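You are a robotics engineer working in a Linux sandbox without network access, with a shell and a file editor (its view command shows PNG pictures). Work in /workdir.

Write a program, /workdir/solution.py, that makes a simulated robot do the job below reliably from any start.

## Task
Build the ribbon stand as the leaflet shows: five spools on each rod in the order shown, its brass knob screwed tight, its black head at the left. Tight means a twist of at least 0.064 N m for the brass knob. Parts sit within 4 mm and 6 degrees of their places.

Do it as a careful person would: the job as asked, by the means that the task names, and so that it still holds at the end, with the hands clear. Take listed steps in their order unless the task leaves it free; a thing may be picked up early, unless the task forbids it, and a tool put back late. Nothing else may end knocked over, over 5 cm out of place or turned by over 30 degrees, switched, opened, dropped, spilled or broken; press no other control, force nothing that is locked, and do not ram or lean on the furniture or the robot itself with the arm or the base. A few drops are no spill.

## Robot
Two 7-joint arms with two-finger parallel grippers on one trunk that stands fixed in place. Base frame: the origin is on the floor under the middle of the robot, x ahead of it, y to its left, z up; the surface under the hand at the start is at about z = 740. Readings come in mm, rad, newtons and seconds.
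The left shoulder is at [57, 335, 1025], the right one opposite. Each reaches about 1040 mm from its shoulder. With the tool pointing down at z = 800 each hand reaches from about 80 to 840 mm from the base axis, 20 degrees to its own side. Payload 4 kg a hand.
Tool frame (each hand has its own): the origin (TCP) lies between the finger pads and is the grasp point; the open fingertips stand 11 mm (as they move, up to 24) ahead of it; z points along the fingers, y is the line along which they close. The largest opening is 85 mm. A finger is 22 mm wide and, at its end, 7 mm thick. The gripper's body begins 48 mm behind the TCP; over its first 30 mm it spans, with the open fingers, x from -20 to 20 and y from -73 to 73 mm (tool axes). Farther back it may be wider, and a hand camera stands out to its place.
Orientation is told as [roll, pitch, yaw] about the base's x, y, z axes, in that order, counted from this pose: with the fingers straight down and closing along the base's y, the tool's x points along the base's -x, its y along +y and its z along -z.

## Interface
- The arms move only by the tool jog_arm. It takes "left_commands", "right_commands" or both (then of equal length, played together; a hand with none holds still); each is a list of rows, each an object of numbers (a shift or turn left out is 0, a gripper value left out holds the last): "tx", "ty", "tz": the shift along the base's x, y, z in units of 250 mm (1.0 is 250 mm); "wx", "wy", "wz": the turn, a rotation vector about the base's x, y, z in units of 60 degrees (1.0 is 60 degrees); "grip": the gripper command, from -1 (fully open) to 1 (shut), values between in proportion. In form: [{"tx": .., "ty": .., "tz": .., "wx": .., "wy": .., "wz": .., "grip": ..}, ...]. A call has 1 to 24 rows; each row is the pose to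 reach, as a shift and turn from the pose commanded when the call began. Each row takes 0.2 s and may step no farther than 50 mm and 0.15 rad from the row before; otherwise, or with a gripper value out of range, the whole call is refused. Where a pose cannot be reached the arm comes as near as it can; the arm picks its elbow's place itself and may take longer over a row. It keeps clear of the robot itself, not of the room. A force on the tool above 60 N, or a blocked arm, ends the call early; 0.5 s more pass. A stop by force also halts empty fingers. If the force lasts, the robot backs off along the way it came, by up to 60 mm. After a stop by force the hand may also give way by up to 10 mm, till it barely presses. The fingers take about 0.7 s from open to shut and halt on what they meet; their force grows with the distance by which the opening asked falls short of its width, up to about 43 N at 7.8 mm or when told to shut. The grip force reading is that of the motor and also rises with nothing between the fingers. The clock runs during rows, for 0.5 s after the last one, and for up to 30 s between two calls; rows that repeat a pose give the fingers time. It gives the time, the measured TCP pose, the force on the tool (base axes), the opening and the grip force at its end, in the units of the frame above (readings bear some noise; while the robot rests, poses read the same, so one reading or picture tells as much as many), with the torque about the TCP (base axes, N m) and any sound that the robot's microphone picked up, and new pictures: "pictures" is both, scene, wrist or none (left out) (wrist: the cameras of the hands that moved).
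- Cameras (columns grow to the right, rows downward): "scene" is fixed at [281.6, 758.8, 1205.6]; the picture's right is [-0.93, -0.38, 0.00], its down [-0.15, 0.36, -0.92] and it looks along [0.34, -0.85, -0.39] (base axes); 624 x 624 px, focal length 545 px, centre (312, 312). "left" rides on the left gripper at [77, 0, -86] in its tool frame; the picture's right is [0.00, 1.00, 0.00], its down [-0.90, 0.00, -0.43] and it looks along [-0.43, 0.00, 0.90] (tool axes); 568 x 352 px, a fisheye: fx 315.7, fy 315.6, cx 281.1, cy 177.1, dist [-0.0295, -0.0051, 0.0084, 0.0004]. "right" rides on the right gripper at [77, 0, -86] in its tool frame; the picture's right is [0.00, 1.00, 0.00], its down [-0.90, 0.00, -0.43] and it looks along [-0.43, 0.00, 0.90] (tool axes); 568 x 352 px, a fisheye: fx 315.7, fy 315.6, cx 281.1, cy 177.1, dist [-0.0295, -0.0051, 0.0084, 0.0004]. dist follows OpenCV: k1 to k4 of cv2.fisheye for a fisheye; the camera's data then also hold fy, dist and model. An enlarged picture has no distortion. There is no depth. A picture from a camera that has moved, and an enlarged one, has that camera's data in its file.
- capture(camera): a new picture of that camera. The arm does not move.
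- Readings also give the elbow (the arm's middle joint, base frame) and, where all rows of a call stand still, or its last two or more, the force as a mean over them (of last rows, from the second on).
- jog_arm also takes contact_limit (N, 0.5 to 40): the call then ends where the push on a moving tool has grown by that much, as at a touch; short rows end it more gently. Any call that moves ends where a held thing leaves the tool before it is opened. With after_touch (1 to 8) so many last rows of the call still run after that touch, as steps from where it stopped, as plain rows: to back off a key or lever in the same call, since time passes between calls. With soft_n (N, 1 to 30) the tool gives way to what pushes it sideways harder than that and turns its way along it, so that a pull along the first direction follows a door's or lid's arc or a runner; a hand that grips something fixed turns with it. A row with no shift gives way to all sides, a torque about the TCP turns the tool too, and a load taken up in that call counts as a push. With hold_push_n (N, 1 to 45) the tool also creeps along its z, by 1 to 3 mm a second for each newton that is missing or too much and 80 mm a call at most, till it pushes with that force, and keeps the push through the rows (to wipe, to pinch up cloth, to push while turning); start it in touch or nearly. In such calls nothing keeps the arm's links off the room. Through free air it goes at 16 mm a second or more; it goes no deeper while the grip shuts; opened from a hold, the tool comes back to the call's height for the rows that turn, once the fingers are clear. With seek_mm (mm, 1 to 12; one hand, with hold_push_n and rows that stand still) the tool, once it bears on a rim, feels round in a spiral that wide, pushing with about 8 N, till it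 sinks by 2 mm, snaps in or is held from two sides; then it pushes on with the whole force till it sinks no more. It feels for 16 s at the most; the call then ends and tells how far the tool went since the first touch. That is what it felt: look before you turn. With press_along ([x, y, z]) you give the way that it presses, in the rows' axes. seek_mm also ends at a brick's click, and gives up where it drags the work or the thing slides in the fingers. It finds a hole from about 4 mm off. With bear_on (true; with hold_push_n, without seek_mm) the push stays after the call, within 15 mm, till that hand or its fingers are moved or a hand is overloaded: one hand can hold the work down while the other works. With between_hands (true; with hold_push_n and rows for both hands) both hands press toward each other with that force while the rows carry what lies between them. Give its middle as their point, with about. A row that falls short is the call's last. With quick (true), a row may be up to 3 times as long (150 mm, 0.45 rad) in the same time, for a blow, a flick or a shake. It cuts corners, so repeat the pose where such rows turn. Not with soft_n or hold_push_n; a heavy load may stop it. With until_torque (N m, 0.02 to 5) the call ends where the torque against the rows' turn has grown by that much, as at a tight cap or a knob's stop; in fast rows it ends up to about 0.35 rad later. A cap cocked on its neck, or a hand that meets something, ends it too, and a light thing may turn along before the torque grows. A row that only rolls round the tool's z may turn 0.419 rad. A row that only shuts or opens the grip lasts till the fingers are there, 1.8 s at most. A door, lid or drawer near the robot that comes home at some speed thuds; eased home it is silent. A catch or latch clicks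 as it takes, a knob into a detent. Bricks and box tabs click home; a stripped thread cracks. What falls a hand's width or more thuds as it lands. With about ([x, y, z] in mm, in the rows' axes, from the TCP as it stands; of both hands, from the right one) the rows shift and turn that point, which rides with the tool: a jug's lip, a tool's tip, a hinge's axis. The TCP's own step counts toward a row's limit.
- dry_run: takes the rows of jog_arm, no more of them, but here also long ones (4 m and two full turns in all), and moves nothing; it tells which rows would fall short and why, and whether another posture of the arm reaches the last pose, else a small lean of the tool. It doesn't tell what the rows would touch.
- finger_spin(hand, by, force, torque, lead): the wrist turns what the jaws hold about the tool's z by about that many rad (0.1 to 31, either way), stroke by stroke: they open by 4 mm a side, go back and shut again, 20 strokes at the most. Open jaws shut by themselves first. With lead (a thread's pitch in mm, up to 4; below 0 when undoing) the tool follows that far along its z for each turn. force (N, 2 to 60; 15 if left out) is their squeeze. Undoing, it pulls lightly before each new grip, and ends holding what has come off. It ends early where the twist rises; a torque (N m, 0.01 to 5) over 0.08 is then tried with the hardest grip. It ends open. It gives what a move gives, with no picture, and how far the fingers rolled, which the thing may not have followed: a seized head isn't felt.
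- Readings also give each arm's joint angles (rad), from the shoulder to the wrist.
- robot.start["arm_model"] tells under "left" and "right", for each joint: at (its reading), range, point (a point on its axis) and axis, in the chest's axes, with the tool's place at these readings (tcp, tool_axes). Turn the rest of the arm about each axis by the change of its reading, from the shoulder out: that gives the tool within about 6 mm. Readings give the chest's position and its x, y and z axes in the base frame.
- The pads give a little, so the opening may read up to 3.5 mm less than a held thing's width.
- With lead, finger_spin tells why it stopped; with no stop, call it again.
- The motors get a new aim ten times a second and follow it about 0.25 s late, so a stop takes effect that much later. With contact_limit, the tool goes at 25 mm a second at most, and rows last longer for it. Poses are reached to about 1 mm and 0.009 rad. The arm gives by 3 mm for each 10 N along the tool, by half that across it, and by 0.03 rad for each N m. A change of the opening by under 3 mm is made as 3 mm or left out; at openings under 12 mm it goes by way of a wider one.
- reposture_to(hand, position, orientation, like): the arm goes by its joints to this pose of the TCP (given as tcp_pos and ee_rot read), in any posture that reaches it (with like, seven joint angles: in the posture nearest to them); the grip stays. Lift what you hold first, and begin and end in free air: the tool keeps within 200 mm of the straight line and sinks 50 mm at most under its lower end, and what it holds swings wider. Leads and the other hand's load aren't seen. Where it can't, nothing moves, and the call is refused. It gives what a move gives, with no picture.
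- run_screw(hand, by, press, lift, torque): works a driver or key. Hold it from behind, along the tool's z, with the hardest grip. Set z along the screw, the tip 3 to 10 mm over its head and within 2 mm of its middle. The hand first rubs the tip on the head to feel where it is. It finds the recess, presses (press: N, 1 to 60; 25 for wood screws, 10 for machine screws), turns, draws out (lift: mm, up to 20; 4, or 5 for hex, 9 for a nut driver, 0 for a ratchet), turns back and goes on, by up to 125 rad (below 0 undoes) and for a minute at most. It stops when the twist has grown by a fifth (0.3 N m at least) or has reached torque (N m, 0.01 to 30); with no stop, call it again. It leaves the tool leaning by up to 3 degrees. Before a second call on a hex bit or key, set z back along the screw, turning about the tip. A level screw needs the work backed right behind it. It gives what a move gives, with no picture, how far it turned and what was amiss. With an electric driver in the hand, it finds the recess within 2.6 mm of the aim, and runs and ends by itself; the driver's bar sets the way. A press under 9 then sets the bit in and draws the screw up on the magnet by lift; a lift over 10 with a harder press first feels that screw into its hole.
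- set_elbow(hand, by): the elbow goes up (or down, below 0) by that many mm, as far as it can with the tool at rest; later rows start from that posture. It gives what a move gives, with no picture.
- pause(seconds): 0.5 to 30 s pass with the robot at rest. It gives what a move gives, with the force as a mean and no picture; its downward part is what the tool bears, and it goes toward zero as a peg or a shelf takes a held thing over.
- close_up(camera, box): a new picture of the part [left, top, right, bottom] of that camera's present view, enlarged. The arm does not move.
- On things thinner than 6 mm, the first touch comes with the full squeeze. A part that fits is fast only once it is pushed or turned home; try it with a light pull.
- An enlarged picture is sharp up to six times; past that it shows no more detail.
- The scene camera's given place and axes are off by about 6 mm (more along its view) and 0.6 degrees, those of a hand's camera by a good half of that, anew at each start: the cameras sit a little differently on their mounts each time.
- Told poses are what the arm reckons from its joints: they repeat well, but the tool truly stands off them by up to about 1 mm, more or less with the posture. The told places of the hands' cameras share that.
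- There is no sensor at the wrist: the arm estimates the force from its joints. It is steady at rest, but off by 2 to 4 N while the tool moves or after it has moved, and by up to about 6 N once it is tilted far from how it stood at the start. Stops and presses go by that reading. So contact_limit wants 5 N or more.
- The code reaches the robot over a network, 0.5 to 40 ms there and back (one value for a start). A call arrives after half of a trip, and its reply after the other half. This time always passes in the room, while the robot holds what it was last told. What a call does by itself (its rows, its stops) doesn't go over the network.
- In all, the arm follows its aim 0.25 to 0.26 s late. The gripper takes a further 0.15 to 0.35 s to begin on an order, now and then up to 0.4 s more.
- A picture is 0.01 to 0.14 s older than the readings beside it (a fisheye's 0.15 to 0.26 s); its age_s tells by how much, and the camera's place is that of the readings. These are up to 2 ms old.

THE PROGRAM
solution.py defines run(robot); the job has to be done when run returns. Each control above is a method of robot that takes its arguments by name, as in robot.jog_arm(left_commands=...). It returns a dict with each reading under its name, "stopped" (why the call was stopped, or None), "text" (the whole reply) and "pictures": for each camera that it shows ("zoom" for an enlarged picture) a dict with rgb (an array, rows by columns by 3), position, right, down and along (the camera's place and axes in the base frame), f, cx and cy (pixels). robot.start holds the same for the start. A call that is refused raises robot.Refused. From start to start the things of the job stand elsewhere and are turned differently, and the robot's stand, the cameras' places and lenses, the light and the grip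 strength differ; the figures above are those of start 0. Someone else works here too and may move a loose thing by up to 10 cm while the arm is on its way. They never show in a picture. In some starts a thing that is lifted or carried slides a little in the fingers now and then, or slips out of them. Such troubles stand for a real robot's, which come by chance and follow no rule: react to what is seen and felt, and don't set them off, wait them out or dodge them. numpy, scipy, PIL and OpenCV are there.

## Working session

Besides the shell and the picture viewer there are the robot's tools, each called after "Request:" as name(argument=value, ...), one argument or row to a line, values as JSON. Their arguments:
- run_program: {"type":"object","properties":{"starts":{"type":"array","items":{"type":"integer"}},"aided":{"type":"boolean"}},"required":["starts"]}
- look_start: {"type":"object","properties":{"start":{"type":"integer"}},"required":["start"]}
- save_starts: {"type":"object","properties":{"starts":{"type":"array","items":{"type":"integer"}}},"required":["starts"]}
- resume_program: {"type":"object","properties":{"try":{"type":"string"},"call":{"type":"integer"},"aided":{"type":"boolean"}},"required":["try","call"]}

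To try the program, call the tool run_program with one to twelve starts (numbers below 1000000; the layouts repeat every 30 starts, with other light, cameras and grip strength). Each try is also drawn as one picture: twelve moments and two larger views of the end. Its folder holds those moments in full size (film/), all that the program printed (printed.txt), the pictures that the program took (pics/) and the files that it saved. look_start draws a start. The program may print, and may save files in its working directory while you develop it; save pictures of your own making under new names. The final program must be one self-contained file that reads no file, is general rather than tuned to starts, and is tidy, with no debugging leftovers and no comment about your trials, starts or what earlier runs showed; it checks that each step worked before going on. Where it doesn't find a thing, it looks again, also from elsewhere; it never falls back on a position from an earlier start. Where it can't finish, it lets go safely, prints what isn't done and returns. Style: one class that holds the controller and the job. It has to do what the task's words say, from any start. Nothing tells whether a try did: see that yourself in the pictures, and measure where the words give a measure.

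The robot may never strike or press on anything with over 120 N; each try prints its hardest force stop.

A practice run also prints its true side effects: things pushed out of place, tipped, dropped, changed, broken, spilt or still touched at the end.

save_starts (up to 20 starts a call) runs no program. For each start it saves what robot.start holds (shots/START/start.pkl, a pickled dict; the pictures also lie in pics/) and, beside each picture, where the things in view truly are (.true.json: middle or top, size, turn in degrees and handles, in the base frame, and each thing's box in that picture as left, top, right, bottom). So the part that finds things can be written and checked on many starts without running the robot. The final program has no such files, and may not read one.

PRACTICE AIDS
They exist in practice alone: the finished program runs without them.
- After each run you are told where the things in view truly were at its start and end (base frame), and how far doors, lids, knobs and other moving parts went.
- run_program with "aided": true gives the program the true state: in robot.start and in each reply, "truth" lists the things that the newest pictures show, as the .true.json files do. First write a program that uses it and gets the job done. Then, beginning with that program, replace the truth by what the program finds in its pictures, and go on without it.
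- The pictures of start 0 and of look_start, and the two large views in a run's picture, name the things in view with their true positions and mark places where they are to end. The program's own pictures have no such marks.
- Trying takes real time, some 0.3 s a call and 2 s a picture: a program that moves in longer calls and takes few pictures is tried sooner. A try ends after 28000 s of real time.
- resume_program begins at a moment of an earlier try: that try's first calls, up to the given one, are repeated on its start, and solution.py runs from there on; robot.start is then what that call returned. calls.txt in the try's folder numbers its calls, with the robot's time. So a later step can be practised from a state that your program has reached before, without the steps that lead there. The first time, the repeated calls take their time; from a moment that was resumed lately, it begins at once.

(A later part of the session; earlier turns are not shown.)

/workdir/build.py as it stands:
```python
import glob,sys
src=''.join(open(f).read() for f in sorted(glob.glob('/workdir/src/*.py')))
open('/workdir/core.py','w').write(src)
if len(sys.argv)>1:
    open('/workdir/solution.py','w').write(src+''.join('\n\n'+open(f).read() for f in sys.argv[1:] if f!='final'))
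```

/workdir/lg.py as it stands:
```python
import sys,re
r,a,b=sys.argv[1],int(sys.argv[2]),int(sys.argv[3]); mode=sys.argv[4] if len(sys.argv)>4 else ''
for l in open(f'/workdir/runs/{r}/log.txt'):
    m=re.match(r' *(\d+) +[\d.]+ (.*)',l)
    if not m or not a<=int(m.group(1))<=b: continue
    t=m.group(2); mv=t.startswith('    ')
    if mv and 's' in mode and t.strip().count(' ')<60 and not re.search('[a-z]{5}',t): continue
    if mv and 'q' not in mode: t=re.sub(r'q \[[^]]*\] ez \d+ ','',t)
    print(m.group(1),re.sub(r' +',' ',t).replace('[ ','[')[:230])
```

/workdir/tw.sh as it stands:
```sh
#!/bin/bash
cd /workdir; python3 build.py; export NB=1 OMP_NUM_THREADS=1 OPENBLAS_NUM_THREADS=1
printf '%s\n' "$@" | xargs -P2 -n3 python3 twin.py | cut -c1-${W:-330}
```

View /workdir/v/a.png

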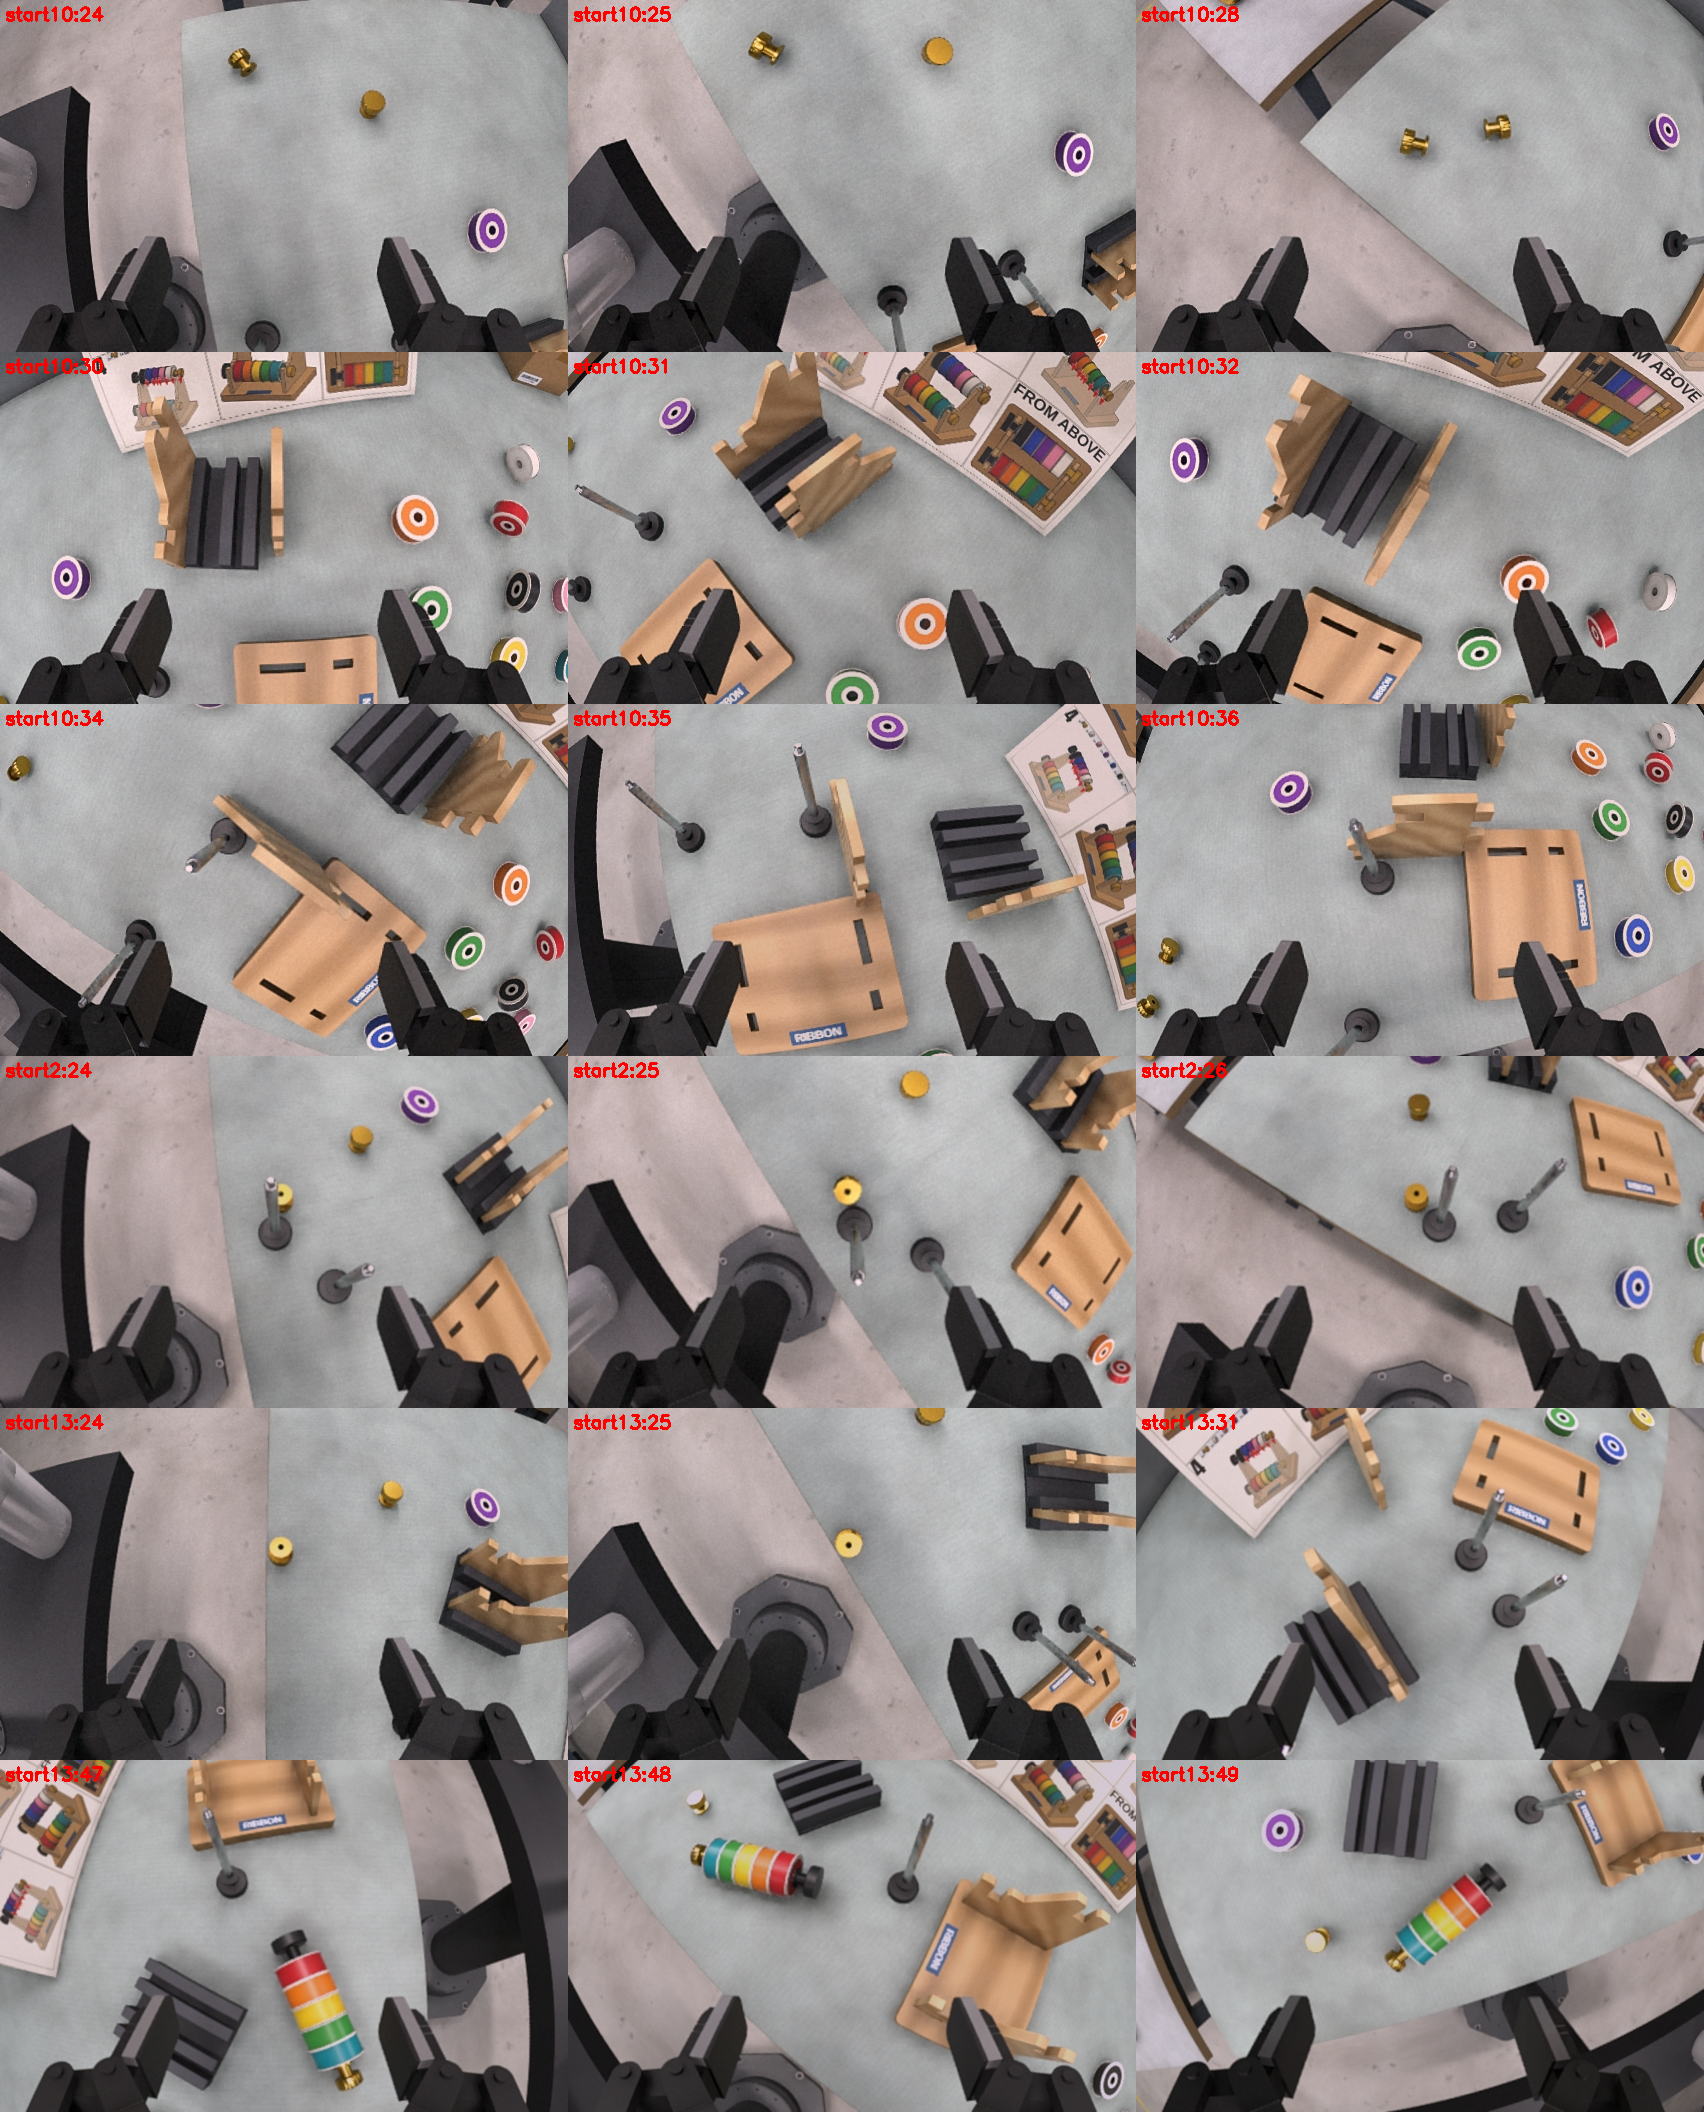

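```bash
cd /workdir && ./tw.sh 0 13 && python3 build.py dev.py
```

```text
 0/None llrrrrrlrrrlrrlr | short 0 elb 28 rep 0 flips 0 q6 32@16 link 64@364 arms 208@248 body 16@30 easel 100@1 clock 751 t13
13/None llrrrrrllrrlrrll | short 0 elb 14 rep 0 flips 0 q6 52@192 link 105@251 arms 163@52 body 11@279 easel 92@47 clock 731 t14
```

Request:
run_program(
  starts=[13,9,16,3,1,7,12,18],
  aided=true,
)

```text
start 13: the program ran to its end; ended at 963 s after 388 calls; force stops 5, the hardest at 91 N; side effects: none; picture: runs/027_start13/film.png
truly, at the start (base frame, mm): stand base middle [611.0, -96.0, 749.0], turned -168.0 degrees; side panel middle [698.0, 239.0, 815.0], turned -116.0 degrees; side panel middle [672.0, 185.0, 815.0], turned -116.0 degrees; spool rod middle [563.0, 78.0, 816.0], turned -55.0 degrees; red ribbon spool middle [780.0, -347.0, 751.0], turned -100.0 degrees; orange ribbon spool middle [715.0, -251.0, 751.0], turned -80.0 degrees; yellow ribbon spool middle [478.0, -398.0, 751.0], turned 88.0 degrees; green ribbon spool middle [618.0, -239.0, 751.0], turned -96.0 degrees; teal ribbon spool middle [476.0, -500.0, 751.0], turned 29.0 degrees; spool rod middle [634.0, 44.0, 816.0], turned 118.0 degrees; black ribbon spool middle [619.0, -361.0, 751.0], turned -116.0 degrees; blue ribbon spool middle [524.0, -250.0, 751.0], turned 104.0 degrees; purple ribbon spool middle [711.0, 354.0, 751.0], turned 23.0 degrees; pink ribbon spool middle [583.0, -467.0, 751.0], turned -135.0 degrees; white ribbon spool middle [764.0, -462.0, 751.0], turned -107.0 degrees; brass knob middle [530.0, 184.0, 754.0], turned 63.0 degrees
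truly, at the end (base frame, mm): stand base middle [611.0, -96.0, 749.0], turned -168.0 degrees; side panel middle [677.0, -83.0, 810.0], turned -169.0 degrees; side panel middle [546.0, -110.0, 810.0], turned -169.0 degrees; spool rod middle [614.0, -54.0, 808.0], turned -78.0 degrees; red ribbon spool middle [650.0, -47.0, 807.0], turned 102.0 degrees; orange ribbon spool middle [628.0, -51.0, 807.0], turned 102.0 degrees; yellow ribbon spool middle [602.0, -57.0, 807.0], turned -78.0 degrees; green ribbon spool middle [581.0, -61.0, 807.0], turned 102.0 degrees; teal ribbon spool middle [559.0, -66.0, 807.0], turned -78.0 degrees; spool rod middle [456.0, 211.0, 766.0], turned -110.0 degrees; black ribbon spool middle [426.0, 222.0, 766.0], turned -110.0 degrees; blue ribbon spool middle [447.0, 214.0, 767.0], turned -110.0 degrees; purple ribbon spool middle [467.0, 206.0, 767.0], turned -110.0 degrees; pink ribbon spool middle [488.0, 200.0, 766.0], turned -110.0 degrees; white ribbon spool middle [509.0, 192.0, 767.0], turned 70.0 degrees; brass knob middle [537.0, 181.0, 766.0], turned 70.0 degrees
289 the knob doesn't catch the rod's thread
293 the rear rod isn't where it was
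303 the left hand met something on its way
310 the left hand met something on its way
319 the left hand met something on its way
Stopped, as the rear rod is nowhere to be seen. Not done: starting the knob on the rear rod, tightening the knob on the rear rod, laying the rear rod into its notches.
calls 388 clock 962.9

start 9: the program ran to its end; ended at 898 s after 365 calls; force stops 0; side effects: none; picture: runs/027_start9/film.png
truly, at the start (base frame, mm): stand base middle [532.0, 19.0, 749.0], turned -6.0 degrees; side panel middle [582.0, 220.0, 815.0], turned -76.0 degrees; side panel middle [596.0, 162.0, 815.0], turned -76.0 degrees; spool rod middle [435.0, 147.0, 816.0], turned 74.0 degrees; red ribbon spool middle [766.0, -334.0, 751.0], turned 128.0 degrees; orange ribbon spool middle [625.0, -184.0, 751.0], turned -50.0 degrees; yellow ribbon spool middle [367.0, -200.0, 751.0], turned 153.0 degrees; green ribbon spool middle [536.0, -144.0, 751.0], turned -90.0 degrees; teal ribbon spool middle [382.0, -357.0, 751.0], turned -62.0 degrees; spool rod middle [393.0, 236.0, 816.0], turned -127.0 degrees; black ribbon spool middle [475.0, -277.0, 751.0], turned -75.0 degrees; blue ribbon spool middle [452.0, -127.0, 751.0], turned -76.0 degrees; purple ribbon spool middle [570.0, 417.0, 751.0], turned -129.0 degrees; pink ribbon spool middle [522.0, -359.0, 751.0], turned -78.0 degrees; white ribbon spool middle [623.0, -283.0, 751.0], turned -86.0 degrees; brass knob middle [401.0, 349.0, 754.0], turned -145.0 degrees
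truly, at the end (base frame, mm): stand base middle [532.0, 19.0, 749.0], turned -6.0 degrees; side panel middle [599.0, 12.0, 810.0], turned -6.0 degrees; side panel middle [466.0, 26.0, 810.0], turned -6.0 degrees; spool rod middle [518.0, -19.0, 808.0], turned -96.0 degrees; red ribbon spool middle [481.0, -16.0, 807.0], turned -96.0 degrees; orange ribbon spool middle [503.0, -18.0, 807.0], turned -96.0 degrees; yellow ribbon spool middle [530.0, -20.0, 806.0], turned -96.0 degrees; green ribbon spool middle [552.0, -23.0, 806.0], turned -96.0 degrees; teal ribbon spool middle [574.0, -25.0, 806.0], turned 84.0 degrees; spool rod middle [526.0, 60.0, 862.0], turned 84.0 degrees; black ribbon spool middle [490.0, 64.0, 861.0], turned 86.0 degrees; blue ribbon spool middle [512.0, 61.0, 861.0], turned 84.0 degrees; purple ribbon spool middle [538.0, 59.0, 861.0], turned -96.0 degrees; pink ribbon spool middle [560.0, 56.0, 861.0], turned -96.0 degrees; white ribbon spool middle [582.0, 54.0, 860.0], turned -96.0 degrees; brass knob middle [607.0, 51.0, 862.0], turned -96.0 degrees
calls 365 clock 897.5

start 16: the program ran to its end; ended at 1002 s after 402 calls; force stops 0; side effects: none; picture: runs/027_start16/film.png
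truly, at the start (base frame, mm): stand base middle [672.0, -91.0, 749.0], turned 76.0 degrees; side panel middle [744.0, 151.0, 815.0], turned -118.0 degrees; side panel middle [716.0, 98.0, 815.0], turned -118.0 degrees; spool rod middle [417.0, 88.0, 816.0], turned -156.0 degrees; red ribbon spool middle [736.0, -354.0, 751.0], turned -73.0 degrees; orange ribbon spool middle [748.0, -268.0, 751.0], turned -13.0 degrees; yellow ribbon spool middle [486.0, -312.0, 751.0], turned 160.0 degrees; green ribbon spool middle [628.0, -252.0, 751.0], turned -70.0 degrees; teal ribbon spool middle [432.0, -410.0, 751.0], turned -154.0 degrees; spool rod middle [581.0, 95.0, 816.0], turned 65.0 degrees; black ribbon spool middle [621.0, -374.0, 751.0], turned -61.0 degrees; blue ribbon spool middle [504.0, -158.0, 751.0], turned 68.0 degrees; purple ribbon spool middle [628.0, 333.0, 751.0], turned -17.0 degrees; pink ribbon spool middle [528.0, -493.0, 751.0], turned -90.0 degrees; white ribbon spool middle [634.0, -468.0, 751.0], turned -79.0 degrees; brass knob middle [529.0, 203.0, 754.0], turned 103.0 degrees
truly, at the end (base frame, mm): stand base middle [586.0, -52.0, 749.0], turned -63.0 degrees; side panel middle [616.0, -112.0, 810.0], turned -63.0 degrees; side panel middle [555.0, 8.0, 810.0], turned -64.0 degrees; spool rod middle [617.0, -25.0, 862.0], turned -153.0 degrees; red ribbon spool middle [529.0, -28.0, 807.0], turned -153.0 degrees; orange ribbon spool middle [539.0, -48.0, 807.0], turned -153.0 degrees; yellow ribbon spool middle [551.0, -72.0, 807.0], turned 27.0 degrees; green ribbon spool middle [561.0, -91.0, 807.0], turned 27.0 degrees; teal ribbon spool middle [571.0, -111.0, 807.0], turned -153.0 degrees; spool rod middle [546.0, -61.0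, 808.0], turned 27.0 degrees; black ribbon spool middle [601.0, 8.0, 861.0], turned 27.0 degrees; blue ribbon spool middle [612.0, -16.0, 861.0], turned 27.0 degrees; purple ribbon spool middle [622.0, -35.0, 861.0], turned 27.0 degrees; pink ribbon spool middle [632.0, -55.0, 861.0], turned -153.0 degrees; white ribbon spool middle [642.0, -75.0, 861.0], turned 27.0 degrees; brass knob middle [583.0, -134.0, 808.0], turned -153.0 degrees
384 the rear rod slipped out of the fingers
calls 402 clock 1002.2

start 3: the program ran to its end; ended at 1238 s after 502 calls; force stops 0; side effects: none; picture: runs/027_start3/film.png
truly, at the start (base frame, mm): stand base middle [563.0, -20.0, 749.0], turned 60.0 degrees; side panel middle [772.0, 173.0, 815.0], turned -103.0 degrees; side panel middle [758.0, 114.0, 815.0], turned -103.0 degrees; spool rod middle [612.0, 145.0, 816.0], turned -34.0 degrees; red ribbon spool middle [769.0, -258.0, 751.0], turned -52.0 degrees; orange ribbon spool middle [744.0, -86.0, 751.0], turned 98.0 degrees; yellow ribbon spool middle [477.0, -279.0, 751.0], turned -95.0 degrees; green ribbon spool middle [661.0, -195.0, 751.0], turned -97.0 degrees; teal ribbon spool middle [548.0, -389.0, 751.0], turned -112.0 degrees; spool rod middle [537.0, 207.0, 816.0], turned 13.0 degrees; black ribbon spool middle [655.0, -295.0, 751.0], turned -64.0 degrees; blue ribbon spool middle [572.0, -252.0, 751.0], turned 87.0 degrees; purple ribbon spool middle [712.0, 409.0, 751.0], turned -110.0 degrees; pink ribbon spool middle [635.0, -419.0, 751.0], turned -171.0 degrees; white ribbon spool middle [723.0, -413.0, 751.0], turned 34.0 degrees; brass knob middle [545.0, 391.0, 754.0], turned 46.0 degrees
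truly, at the end (base frame, mm): stand base middle [563.0, -19.0, 749.0], turned 99.0 degrees; side panel middle [552.0, 47.0, 810.0], turned 100.0 degrees; side panel middle [573.0, -85.0, 810.0], turned 99.0 degrees; spool rod middle [525.0, -36.0, 862.0], turned 9.0 degrees; red ribbon spool middle [609.0, -56.0, 807.0], turned 9.0 degrees; orange ribbon spool middle [605.0, -34.0, 807.0], turned 9.0 degrees; yellow ribbon spool middle [602.0, -12.0, 807.0], turned -171.0 degrees; green ribbon spool middle [598.0, 10.0, 807.0], turned 9.0 degrees; teal ribbon spool middle [594.0, 32.0, 807.0], turned -171.0 degrees; spool rod middle [603.0, -24.0, 808.0], turned 9.0 degrees; black ribbon spool middle [531.0, -72.0, 861.0], turned -171.0 degrees; blue ribbon spool middle [527.0, -50.0, 861.0], turned 9.0 degrees; purple ribbon spool middle [523.0, -25.0, 860.0], turned 9.0 degrees; pink ribbon spool middle [520.0, -3.0, 860.0], turned -171.0 degrees; white ribbon spool middle [516.0, 19.0, 860.0], turned 10.0 degrees; brass knob middle [590.0, 56.0, 808.0], turned -171.0 degrees
65 the panel's tabs don't go into their slots
89 the red slipped out of the fingers
457 the base isn't where it was
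494 the rod doesn't go into its notches
calls 502 clock 1237.9

start 1: the program ran to its end; ended at 932 s after 380 calls; force stops 0; side effects: none; picture: runs/027_start1/film.png
truly, at the start (base frame, mm): stand base middle [597.0, -13.0, 749.0], turned 89.0 degrees; side panel middle [759.0, 90.0, 815.0], turned -85.0 degrees; side panel middle [764.0, 30.0, 815.0], turned -85.0 degrees; spool rod middle [464.0, 165.0, 816.0], turned -88.0 degrees; red ribbon spool middle [782.0, -305.0, 751.0], turned 141.0 degrees; orange ribbon spool middle [738.0, -169.0, 751.0], turned 129.0 degrees; yellow ribbon spool middle [554.0, -243.0, 751.0], turned -179.0 degrees; green ribbon spool middle [751.0, -55.0, 751.0], turned 160.0 degrees; teal ribbon spool middle [536.0, -389.0, 751.0], turned 78.0 degrees; spool rod middle [646.0, 217.0, 816.0], turned -30.0 degrees; black ribbon spool middle [667.0, -304.0, 751.0], turned -62.0 degrees; blue ribbon spool middle [464.0, -68.0, 751.0], turned 163.0 degrees; purple ribbon spool middle [764.0, 260.0, 751.0], turned 5.0 degrees; pink ribbon spool middle [597.0, -476.0, 751.0], turned -167.0 degrees; white ribbon spool middle [734.0, -441.0, 751.0], turned -31.0 degrees; brass knob middle [565.0, 183.0, 754.0], turned 122.0 degrees
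truly, at the end (base frame, mm): stand base middle [536.0, 28.0, 749.0], turned 149.0 degrees; side panel middle [479.0, 62.0, 810.0], turned 149.0 degrees; side panel middle [594.0, -6.0, 810.0], turned 149.0 degrees; spool rod middle [565.0, 57.0, 808.0], turned 60.0 degrees; red ribbon spool middle [597.0, 38.0, 807.0], turned 60.0 degrees; orange ribbon spool middle [578.0, 50.0, 807.0], turned 59.0 degrees; yellow ribbon spool middle [555.0, 63.0, 807.0], turned 60.0 degrees; green ribbon spool middle [536.0, 74.0, 807.0], turned 59.0 degrees; teal ribbon spool middle [517.0, 85.0, 807.0], turned 59.0 degrees; spool rod middle [525.0, -12.0, 862.0], turned 60.0 degrees; black ribbon spool middle [556.0, -31.0, 861.0], turned 60.0 degrees; blue ribbon spool middle [537.0, -20.0, 861.0], turned -120.0 degrees; purple ribbon spool middle [514.0, -6.0, 861.0], turned -120.0 degrees; pink ribbon spool middle [496.0, 5.0, 860.0], turned -120.0 degrees; white ribbon spool middle [476.0, 16.0, 860.0], turned -120.0 degrees; brass knob middle [455.0, 29.0, 862.0], turned -120.0 degrees
calls 380 clock 932.3

start 7: the program ran to its end; ended at 905 s after 371 calls; force stops 0; side effects: none; picture: runs/027_start7/film.png
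truly, at the start (base frame, mm): stand base middle [487.0, 22.0, 749.0], turned -93.0 degrees; side panel middle [702.0, 174.0, 815.0], turned -63.0 degrees; side panel middle [730.0, 121.0, 815.0], turned -63.0 degrees; spool rod middle [500.0, 209.0, 816.0], turned 153.0 degrees; red ribbon spool middle [730.0, -230.0, 751.0], turned 111.0 degrees; orange ribbon spool middle [710.0, -120.0, 751.0], turned 127.0 degrees; yellow ribbon spool middle [494.0, -285.0, 751.0], turned -98.0 degrees; green ribbon spool middle [571.0, -149.0, 751.0], turned 148.0 degrees; teal ribbon spool middle [403.0, -270.0, 751.0], turned 64.0 degrees; spool rod middle [433.0, 291.0, 816.0], turned 112.0 degrees; black ribbon spool middle [598.0, -303.0, 751.0], turned -67.0 degrees; blue ribbon spool middle [468.0, -136.0, 751.0], turned -16.0 degrees; purple ribbon spool middle [725.0, 325.0, 751.0], turned -148.0 degrees; pink ribbon spool middle [498.0, -370.0, 751.0], turned -146.0 degrees; white ribbon spool middle [749.0, -327.0, 751.0], turned 168.0 degrees; brass knob middle [411.0, 441.0, 754.0], turned -58.0 degrees
truly, at the end (base frame, mm): stand base middle [487.0, 22.0, 749.0], turned -93.0 degrees; side panel middle [491.0, 89.0, 810.0], turned -93.0 degrees; side panel middle [483.0, -45.0, 810.0], turned -93.0 degrees; spool rod middle [448.0, 33.0, 808.0], turned 177.0 degrees; red ribbon spool middle [450.0, 70.0, 807.0], turned -3.0 degrees; orange ribbon spool middle [449.0, 48.0, 807.0], turned -3.0 degrees; yellow ribbon spool middle [447.0, 22.0, 807.0], turned 177.0 degrees; green ribbon spool middle [446.0, -1.0, 807.0], turned -3.0 degrees; teal ribbon spool middle [445.0, -23.0, 806.0], turned 177.0 degrees; spool rod middle [527.0, 29.0, 862.0], turned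 -3.0 degrees; black ribbon spool middle [529.0, 66.0, 861.0], turned 177.0 degrees; blue ribbon spool middle [528.0, 44.0, 861.0], turned 177.0 degrees; purple ribbon spool middle [526.0, 18.0, 861.0], turned -3.0 degrees; pink ribbon spool middle [525.0, -5.0, 861.0], turned -3.0 degrees; white ribbon spool middle [524.0, -27.0, 861.0], turned 177.0 degrees; brass knob middle [522.0, -52.0, 862.0], turned 177.0 degrees
217 the blue spool doesn't go down the rod
calls 371 clock 905.2

start 12: the program ran to its end; ended at 1025 s after 420 calls; force stops 0; side effects: none; picture: runs/027_start12/film.png
truly, at the start (base frame, mm): stand base middle [570.0, 7.0, 749.0], turned -157.0 degrees; side panel middle [633.0, 243.0, 815.0], turned -81.0 degrees; side panel middle [642.0, 183.0, 815.0], turned -81.0 degrees; spool rod middle [428.0, 185.0, 816.0], turned 99.0 degrees; red ribbon spool middle [620.0, -270.0, 751.0], turned -90.0 degrees; orange ribbon spool middle [697.0, -196.0, 751.0], turned 103.0 degrees; yellow ribbon spool middle [405.0, -270.0, 751.0], turned 63.0 degrees; green ribbon spool middle [594.0, -173.0, 751.0], turned 50.0 degrees; teal ribbon spool middle [415.0, -408.0, 751.0], turned 121.0 degrees; spool rod middle [412.0, 248.0, 816.0], turned -163.0 degrees; black ribbon spool middle [495.0, -283.0, 751.0], turned 136.0 degrees; blue ribbon spool middle [400.0, -112.0, 751.0], turned -87.0 degrees; purple ribbon spool middle [661.0, 363.0, 751.0], turned -175.0 degrees; pink ribbon spool middle [549.0, -456.0, 751.0], turned -179.0 degrees; white ribbon spool middle [745.0, -308.0, 751.0], turned 84.0 degrees; brass knob middle [480.0, 304.0, 754.0], turned 7.0 degrees
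truly, at the end (base frame, mm): stand base middle [570.0, 7.0, 749.0], turned -157.0 degrees; side panel middle [509.0, -19.0, 810.0], turned -157.0 degrees; side panel middle [632.0, 33.0, 810.0], turned -157.0 degrees; spool rod middle [564.0, 48.0, 808.0], turned 113.0 degrees; red ribbon spool middle [598.0, 63.0, 807.0], turned -67.0 degrees; orange ribbon spool middle [578.0, 54.0, 807.0], turned -67.0 degrees; yellow ribbon spool middle [554.0, 43.0, 807.0], turned -66.0 degrees; green ribbon spool middle [533.0, 35.0, 806.0], turned 114.0 degrees; teal ribbon spool middle [513.0, 26.0, 806.0], turned -66.0 degrees; spool rod middle [596.0, -26.0, 862.0], turned -67.0 degrees; black ribbon spool middle [630.0, -12.0, 861.0], turned 114.0 degrees; blue ribbon spool middle [609.0, -21.0, 861.0], turned 113.0 degrees; purple ribbon spool middle [585.0, -31.0, 860.0], turned 113.0 degrees; pink ribbon spool middle [564.0, -40.0, 860.0], turned 113.0 degrees; white ribbon spool middle [544.0, -48.0, 860.0], turned 113.0 degrees; brass knob middle [521.0, -58.0, 862.0], turned -67.0 degrees
296 the white slipped out of the fingers
calls 420 clock 1024.8

start 18: the program ran to its end; ended at 945 s after 387 calls; force stops 0; side effects: none; picture: runs/027_start18/film.png
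truly, at the start (base frame, mm): stand base middle [524.0, -115.0, 749.0], turned 22.0 degrees; side panel middle [737.0, 53.0, 815.0], turned -86.0 degrees; side panel middle [741.0, -7.0, 815.0], turned -86.0 degrees; spool rod middle [537.0, 132.0, 816.0], turned -72.0 degrees; red ribbon spool middle [686.0, -390.0, 751.0], turned 81.0 degrees; orange ribbon spool middle [721.0, -194.0, 751.0], turned -3.0 degrees; yellow ribbon spool middle [456.0, -386.0, 751.0], turned -82.0 degrees; green ribbon spool middle [583.0, -270.0, 751.0], turned -105.0 degrees; teal ribbon spool middle [540.0, -550.0, 751.0], turned 15.0 degrees; spool rod middle [505.0, 206.0, 816.0], turned 167.0 degrees; black ribbon spool middle [673.0, -308.0, 751.0], turned -108.0 degrees; blue ribbon spool middle [449.0, -283.0, 751.0], turned 0.0 degrees; purple ribbon spool middle [671.0, 275.0, 751.0], turned -170.0 degrees; pink ribbon spool middle [543.0, -422.0, 751.0], turned 141.0 degrees; white ribbon spool middle [800.0, -424.0, 751.0], turned 134.0 degrees; brass knob middle [600.0, 206.0, 754.0], turned 65.0 degrees
truly, at the end (base frame, mm): stand base middle [524.0, -115.0, 749.0], turned 22.0 degrees; side panel middle [462.0, -140.0, 810.0], turned 22.0 degrees; side panel middle [586.0, -90.0, 810.0], turned 22.0 degrees; spool rod middle [530.0, -156.0, 808.0], turned 112.0 degrees; red ribbon spool middle [496.0, -169.0, 807.0], turned -68.0 degrees; orange ribbon spool middle [516.0, -161.0, 807.0], turned -68.0 degrees; yellow ribbon spool middle [541.0, -151.0, 807.0], turned -68.0 degrees; green ribbon spool middle [561.0, -143.0, 807.0], turned 112.0 degrees; teal ribbon spool middle [582.0, -135.0, 807.0], turned 112.0 degrees; spool rod middle [501.0, -81.0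, 862.0], turned 112.0 degrees; black ribbon spool middle [466.0, -95.0, 861.0], turned 112.0 degrees; blue ribbon spool middle [487.0, -87.0, 861.0], turned 112.0 degrees; purple ribbon spool middle [508.0, -78.0, 861.0], turned -68.0 degrees; pink ribbon spool middle [531.0, -69.0, 861.0], turned 112.0 degrees; white ribbon spool middle [552.0, -60.0, 861.0], turned 112.0 degrees; brass knob middle [605.0, -126.0, 808.0], turned -68.0 degrees
276 the pink spool doesn't go down the rod
382 the rear rod isn't where it was
calls 387 clock 945.2
```

```bash
cd /workdir; grep -h "hangs\|< knob_height" runs/027_*/log.txt | awk '{$1="";$2="";printf "%s; ",$0}'; echo; python3 lg.py 027_start13 272 322 q | cut -c1-215
```

```text
  hangs [0.061 0.375];   < knob_height 143.3;   hangs [0.089 0.204];   < knob_height 143.6;   hangs [0.005 0.399];   < knob_height 142.7;   hangs [0.006 0.278];   < knob_height 143.2;   hangs [0.223 0.255];   < knob_height 142.8;   hangs [0.246 0.048];   hangs [0.084 0.36 ];   < knob_height 143.4;   hangs [0.001 0.344];   < knob_height 143.5;   hangs [0.045 0.422];   < knob_height 143.0;   hangs [0.038 0.252];   < knob_height 143.1;   hangs [0.162 0.505];   < knob_height 144.2;   hangs [0.003 0.26 ];   < knob_height 144.9;   < knob_height 144.9;   hangs [0.011 0.453];   < knob_height 143.1;   hangs [0.116 0.181];   < knob_height 142.4;   hangs [0.027 0.455];   < knob_height 143.2;   hangs [0.029 0.273];   < knob_height 143.8; 
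272  r n8 err [0.4 0.1 0.8] [2 6 -5] p [450 -570 1021] q [-0.2 0.3 0.5 1.6 -0.3 1.1 0.8] ez 1426 F [-0.3, 0.8, -2.2] Tz -0.05 w 71.9 
273  l n12 err [-0.3 -0.2 0.3] [-4 -3 -2] p [529 184 978] q [0.4 0.5 0.1 1.4 -0.1 1.2 0.1] ez 1397 F [-0.5, -0.8, -1.6] Tz 0.06 w 45.3 
274  l n7 err [0.2 -0.4 -0.7] [2 -3 -2] p [530 184 811] q [0.4 0.7 0.1 1.7 -0.1 0.8 0.1] ez 1346 F [0.0, -0.1, 0.7] Tz 0.01 w 45.0 
274  confirm v64 knob +0 share0 0.91 max 0.91 [1.2 -0.2 0. ] TRUTH [0.7 -0. 0. ] yaw -20.0 63.0 tilt 0.0 0
275  l n5 err [-0.6 0.4 -0.1] [-1 4 -2] p [530 184 767] q [0.3 0.8 0.1 1.7 -0.1 0.7 0.1] ez 1322 F [0.3, -1.2, 0.0] Tz 0.04 w 45.0 
276  l n1 err [0. 0. 0.1] [0 0 0] p [530 184 767] q [0.3 0.8 0.1 1.7 -0.1 0.7 0.1] ez 1322 F [0.5, -1.4, 0.1] Tz 0.05 w 27.6 
277  l n4 err [0.4 0.2 0.9] [-1 -2 0] p [530 185 813] q [0.4 0.7 0.1 1.7 -0.1 0.8 0.1] ez 1345 F [0.2, -1.0, -2.3] Tz -0.06 w 27.6 
278  l n12 err [0.6 -0. -0.9] [1 3 5] p [556 122 962] q [0.6 0.7 0.3 1.2 -0.2 1.4 -0.8] ez 1354 F [-0.2, 0.5, -1.3] Tz 0.03 w 27.6 
279  l n12 err [-0.4 -0.1 1.2] [0 2 -6] p [640 9 964] q [0.6 1. 0.5 0.5 -0.5 1.7 -2.2] ez 1248 F [1.4, 0.4, -1.8] Tz -0.01 w 27.6 
280  l n5 err [-0.7 0.1 -0. ] [4 -3 4] p [644 5 938] q [0.6 1. 0.5 0.6 -0.5 1.6 -2.2] ez 1244 F [0.6, -0.1, -1.5] Tz 0.08 w 27.6 
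280  refit v65 knob 0.4 share0 0.76 max 0.81 [0.4 0. 0.1] [0 1 0] TRUTH [0.3 1.2 -0.1] yaw 107.4 -170.0 tilt 0.3 0
280  confirm v65 rear rod +5 share0 0.57 max 0.62 [0.3 2. 0. ] TRUTH [-0.5 1.9 0. ] yaw 0.0 118.0 tilt 0.0 0
280 > lower . 14 5
281  l n2 err [1.1 -0.1 -1.3] [0 -2 4] p [635 45 937] q [0.7 0.9 0.6 0.8 -0.5 1.5 -2.1] ez 1275 F [0.1, -0.4, -0.9] Tz 0.06 w 27.6 
282  l n1 err [-0. -0.1 0.1] [-5 6 -5] p [634 45 927] q [0.7 0.9 0.6 0.8 -0.5 1.5 -2.1] ez 1273 F [-0.2, 0.1, -0.7] Tz 0.04 w 27.6 
283  l n3 err [-0.2 -0.3 2.9] [-2 -2 4] p [634 45 916] q [0.7 0.9 0.6 0.9 -0.5 1.4 -2.1] ez 1272 F [0.5, 0.4, 1.1] Tz 0.04 w 27.6 stopped in row 3 (left hand): the force on the tool changed by as much as was asked; 
283 < lower 2.9
283 > wind 8
284  l n22 err [0.9 -0.5 -1.3] [2 -4 -3] p [634 44 915] q [0.3 0.9 -0.5 0.8 0.4 1.4 2.4] ez 1272 F [0.1, -0.6, 8.4] Tz -0.01 w 27.3 
285  l n1 err [-0.3 0.5 -4.6] [-3 2 0] p [634 45 914] q [0.3 0.9 -0.5 0.9 0.4 1.4 2.4] ez 1273 F [1.1, -1.0, 1.8] Tz 0.01 w 27.3 
285 < wind 8.4
286  l n3 err [0. 0. 0.] [0 2 0] p [634 45 914] q [0.3 0.9 -0.5 0.8 0.4 1.4 2.4] ez 1273 F [0.9, -1.1, 1.8] Tz 0.02 w 27.3 
287  l n3 err [-1. 0.3 -2.1] [0 7 0] p [633 45 920] q [0.3 0.9 -0.5 0.8 0.4 1.4 2.4] ez 1273 F [0.0, -0.7, -3.2] Tz -0.04 w 27.3 
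288  l n2 err [0.3 0.4 0.6] [3 -4 0] p [634 45 915] q [0.3 0.9 -0.5 0.9 0.4 1.4 2.4] ez 1273 F [0.2, -0.4, -3.0] Tz 0.01 w 27.3 
288  hangs [0.246 0.048]
289  l n2 err [-0.3 -0.5 -1.5] [0 2 0] p [634 44 937] q [0.3 0.9 -0.5 0.8 0.4 1.5 2.4] ez 1277 F [0.7, 0.3, -3.0] Tz -0.01 w 27.3 
289 SETBACK the knob doesn't catch the rod's thread
289 > mount_on rear rod knob . .
290  l n12 err [0.7 -0.2 0.1] [2 1 0] p [637 34 937] q [0.4 0.9 -0.2 0.7 0.2 1.5 1.1] ez 1276 F [0.5, 0.9, -2.4] Tz 0.09 w 27.3 
291  l n12 err [-1.1 0.5 0.3] [5 -2 -2] p [638 24 937] q [0.5 0.9 0.1 0.7 -0. 1.5 -0.2] ez 1271 F [0.6, -0.7, -2.0] Tz 0.13 w 27.3 
292  l n12 err [0.4 -0.3 -0.3] [-4 -1 -1] p [644 12 936] q [0.6 1. 0.3 0.6 -0.3 1.5 -1.6] ez 1258 F [1.7, 0.0, -2.4] Tz 0.01 w 27.3 
293  l n10 err [-0.1 0.2 0.1] [5 -1 -1] p [646 7 938] q [0.6 1. 0.4 0.6 -0.3 1.6 -2.3] ez 1248 F [0.2, 0.4, -3.0] Tz -0.04 w 27.3 
293  refit v68 knob 1.8 share0 0.75 max 0.89 [-1.3 0.2 1.2] [0 -58 0] TRUTH [1.1 -0.9 -2.1] yaw 107.3 -172.0 tilt 3.1 0
293  lose rear rod [633. 46. 740.]
293  confirm v68 rear rod +5 share0 0.07 max 0.12 
293 SETBACK the rear rod isn't where it was
293 > look_at .
294  l n12 err [-0.4 0.2 0.3] [-3 1 7] p [584 67 951] q [0.4 0.8 0.1 0.9 -0.3 1.5 -1. ] ez 1310 F [-0.1, -0.8, -2.4] Tz 0.04 w 27.3 
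295  l n12 err [0.7 -0.2 -0.2] [3 -6 2] p [578 112 950] q [0. 0.8 -0.2 1.2 -0.3 1.3 0.3] ez 1329 F [1.5, 0.0, -2.0] Tz -0.01 w 27.3 
296  l n12 err [-0.1 -0.3 1.3] [3 6 2] p [627 169 952] q [-0.3 0.8 -0.6 1.2 -0.3 1.1 1.5] ez 1306 F [0.5, -0.8, -3.1] Tz 0.02 w 27.3 
297  l n5 err [0. -0.2 0.1] [0 -4 -4] p [634 176 981] q [-0.4 0.8 -0.6 1.2 -0.3 1.2 1.6] ez 1312 F [0.1, 0.7, -2.9] Tz 0.12 w 27.3 
298  l p [633 176 981] q [-0.2 0.8 -0.3 1.2 -0.5 1.2 1.8] ez 1329 F [0.1, 0.3, -2.5] Tz 0.12 w 27.3 left hand out of reach, approached as far as the arm can: row 1
299  l n12 err [0.3 0.2 0.3] [-5 -1 -2] p [478 142 980] q [0.5 0.4 0.1 1.5 -0. 1.3 0.1] ez 1404 F [1.0, -0.4, -1.4] Tz 0.08 w 27.3 
300  l n12 err [-0. 1. -1.] [2 5 5] p [521 -18 980] q [1.3 0.7 0.6 1.4 0.4 1. -1.6] ez 1348 F [-0.2, 0.4, -3.4] Tz -0.01 w 27.3 
301  l n3 err [-0.7 -0.8 0.3] [-1 0 -6] p [520 -20 981] q [1.3 0.7 0.6 1.4 0.4 1. -1.6] ez 1350 F [0.4, 0.2, -3.0] Tz -0.02 w 27.3 
302  l n14 err [0.9 0.1 -0.1] [1 -1 4] p [617 56 981] q [0.4 0.7 -0. 1.1 -0. 1.2 0.1] ez 1355 F [-0.1, -0.6, -3.3] Tz 0.05 w 27.3 
302 detect [('rear rod', None, None)]
302 detect [('rear rod', None, None)]
302 > set_down .
303  l n13 err [10. -3.3 94.1] [-16 -34 -6] p [541 181 902] q [0.3 0.5 0. 1.6 -0. 0.9 0.1] ez 1386 F [-0.5, 0.5, 2.7] Tz -0.03 w 26.7 stops so far: 1, the hardest at 80 N | stopped in row 10 (left hand): the force o
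303 SETBACK the left hand met something on its way
303 > look_at .
304  l n12 err [0.3 0.2 -1.9] [1 -5 0] p [610 176 949] q [-0.3 0.8 -0.5 1.3 -0.3 1.1 1.4] ez 1332 F [0.3, 0.5, -2.4] Tz 0.03 w 26.7 stops so far: 1, the hardest at 80 N
305  l n7 err [-0.2 -0.1 0.5] [2 5 5] p [633 176 981] q [-0.4 0.8 -0.6 1.2 -0.3 1.2 1.6] ez 1316 F [0.1, 0.4, -3.0] Tz 0.03 w 26.7 stops so far: 1, the hardest at 80 N
306  l n12 err [-0.5 0.6 -1.7] [-5 1 -9] p [477 142 978] q [0.4 0.5 -0.1 1.5 0.1 1.3 0. ] ez 1403 F [0.2, -0.3, -3.4] Tz 0.12 w 26.7 stops so far: 1, the hardest at 80 N
307  l n12 err [-0.3 -0.8 0.8] [-4 0 2] p [521 -20 982] q [1.2 0.7 0.3 1.4 0.6 1.1 -1.7] ez 1358 F [-1.1, 0.8, -2.8] Tz -0.11 w 26.7 stops so far: 1, the hardest at 80 N
308  l n3 err [0.8 0. 0.2] [6 -2 1] p [522 -19 981] q [1.2 0.7 0.3 1.4 0.6 1.1 -1.7] ez 1356 F [-0.9, 0.3, -2.6] Tz 0.0 w 26.7 stops so far: 1, the hardest at 80 N
309  l n14 err [-0.3 0.1 -0.4] [2 -1 2] p [616 56 980] q [0.3 0.7 -0.2 1.1 0.1 1.2 -0. ] ez 1353 F [-0.6, -0.9, -2.9] Tz 0.11 w 26.7 stops so far: 1, the hardest at 80 N
309 detect [('rear rod', None, None)]
309 detect [('rear rod', None, None)]
309 > set_down .
310  l n13 err [8.8 -2.1 95. ] [-3 -14 4] p [540 182 903] q [0.2 0.6 -0.2 1.6 0.1 0.9 -0. ] ez 1383 F [-0.7, -0.4, 1.4] Tz 0.14 w 26.7 stops so far: 2, the hardest at 86 N | stopped in row 10 (left hand): the force 
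310 SETBACK the left hand met something on its way
310 > look_at .
311  l n12 err [1.2 -0.6 -0.7] [-1 -3 -1] p [608 175 950] q [-0.4 0.8 -0.6 1.3 -0.1 1.1 1.3] ez 1321 F [1.2, 0.4, -3.3] Tz 0.05 w 26.7 stops so far: 2, the hardest at 86 N
312  l p [608 175 949] q [-0. 0.7 0. 1.3 -0.6 1.2 1.6] ez 1346 F [0.9, 0.8, -2.7] Tz -0.07 w 26.7 left hand out of reach, approached as far as the arm can: row 1 | stops so far: 2, the hardest at 86 N
313  l n7 err [-0.7 -0.1 -0.2] [-2 2 -1] p [633 176 981] q [-0.1 0.7 -0.1 1.2 -0.7 1.3 1.9] ez 1335 F [1.3, 0.5, -2.0] Tz -0.01 w 26.7 stops so far: 2, the hardest at 86 N
314  l n12 err [-0.2 -0.4 0.2] [-3 -2 1] p [477 142 980] q [0.7 0.5 0.4 1.5 -0.2 1.3 0.2] ez 1401 F [-0.4, 0.3, -2.8] Tz 0.14 w 26.7 stops so far: 2, the hardest at 86 N
315  l n12 err [0.8 0.4 0.5] [-3 -1 1] p [522 -19 981] q [1.5 0.8 0.8 1.4 0.2 1. -1.4] ez 1328 F [-1.1, 1.1, -3.0] Tz -0.24 w 26.7 stops so far: 2, the hardest at 86 N
316  l p [522 -18 981] q [1.3 0.7 0.4 1.4 0.5 1.1 -1.7] ez 1353 F [-0.7, 1.3, -2.4] Tz -0.17 w 26.7 left hand out of reach, approached as far as the arm can: row 1 | stops so far: 2, the hardest at 86 N
317  l n3 err [-0.3 0.2 0.2] [-2 1 -1] p [521 -19 981] q [1.3 0.7 0.4 1.4 0.5 1.1 -1.7] ez 1354 F [-0.6, 1.3, -2.2] Tz -0.13 w 26.7 stops so far: 2, the hardest at 86 N
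318  l n14 err [0.2 -0.1 0.2] [2 -7 1] p [616 56 981] q [0.4 0.7 -0.1 1.1 0.1 1.2 0. ] ez 1356 F [-0.6, -0.6, -3.6] Tz 0.13 w 26.7 stops so far: 2, the hardest at 86 N
318 detect [('rear rod', None, None)]
318 detect [('rear rod', None, None)]
318 > set_down .
319  l n13 err [10.9 -3.7 96. ] [-6 -18 -3] p [542 180 904] q [0.3 0.5 -0.1 1.6 0. 0.9 0. ] ez 1384 F [-0.4, 0.1, 3.5] Tz 0.01 w 26.7 stops so far: 3, the hardest at 91 N | stopped in row 10 (left hand): the force o
319 SETBACK the left hand met something on its way
319 > look_at .
320  l n12 err [1. -0.1 -1.9] [-2 -3 3] p [608 175 949] q [-0.3 0.8 -0.5 1.3 -0.2 1.1 1.4] ez 1328 F [-0.3, 0.3, -1.9] Tz 0.11 w 26.7 stops so far: 3, the hardest at 91 N
321  l n7 err [-0.2 0. -0.5] [-4 2 1] p [633 176 980] q [-0.4 0.8 -0.7 1.2 -0.3 1.2 1.6] ez 1310 F [1.1, -0.2, -2.3] Tz -0.07 w 26.7 stops so far: 3, the hardest at 91 N
322  l p [633 176 981] q [-0.3 0.8 -0.3 1.2 -0.5 1.2 1.7] ez 1328 F [1.3, -0.7, -2.8] Tz -0.03 w 26.7 left hand out of reach, approached as far as the arm can: row 1 | stops so far: 3, the hardest at 91 N
```

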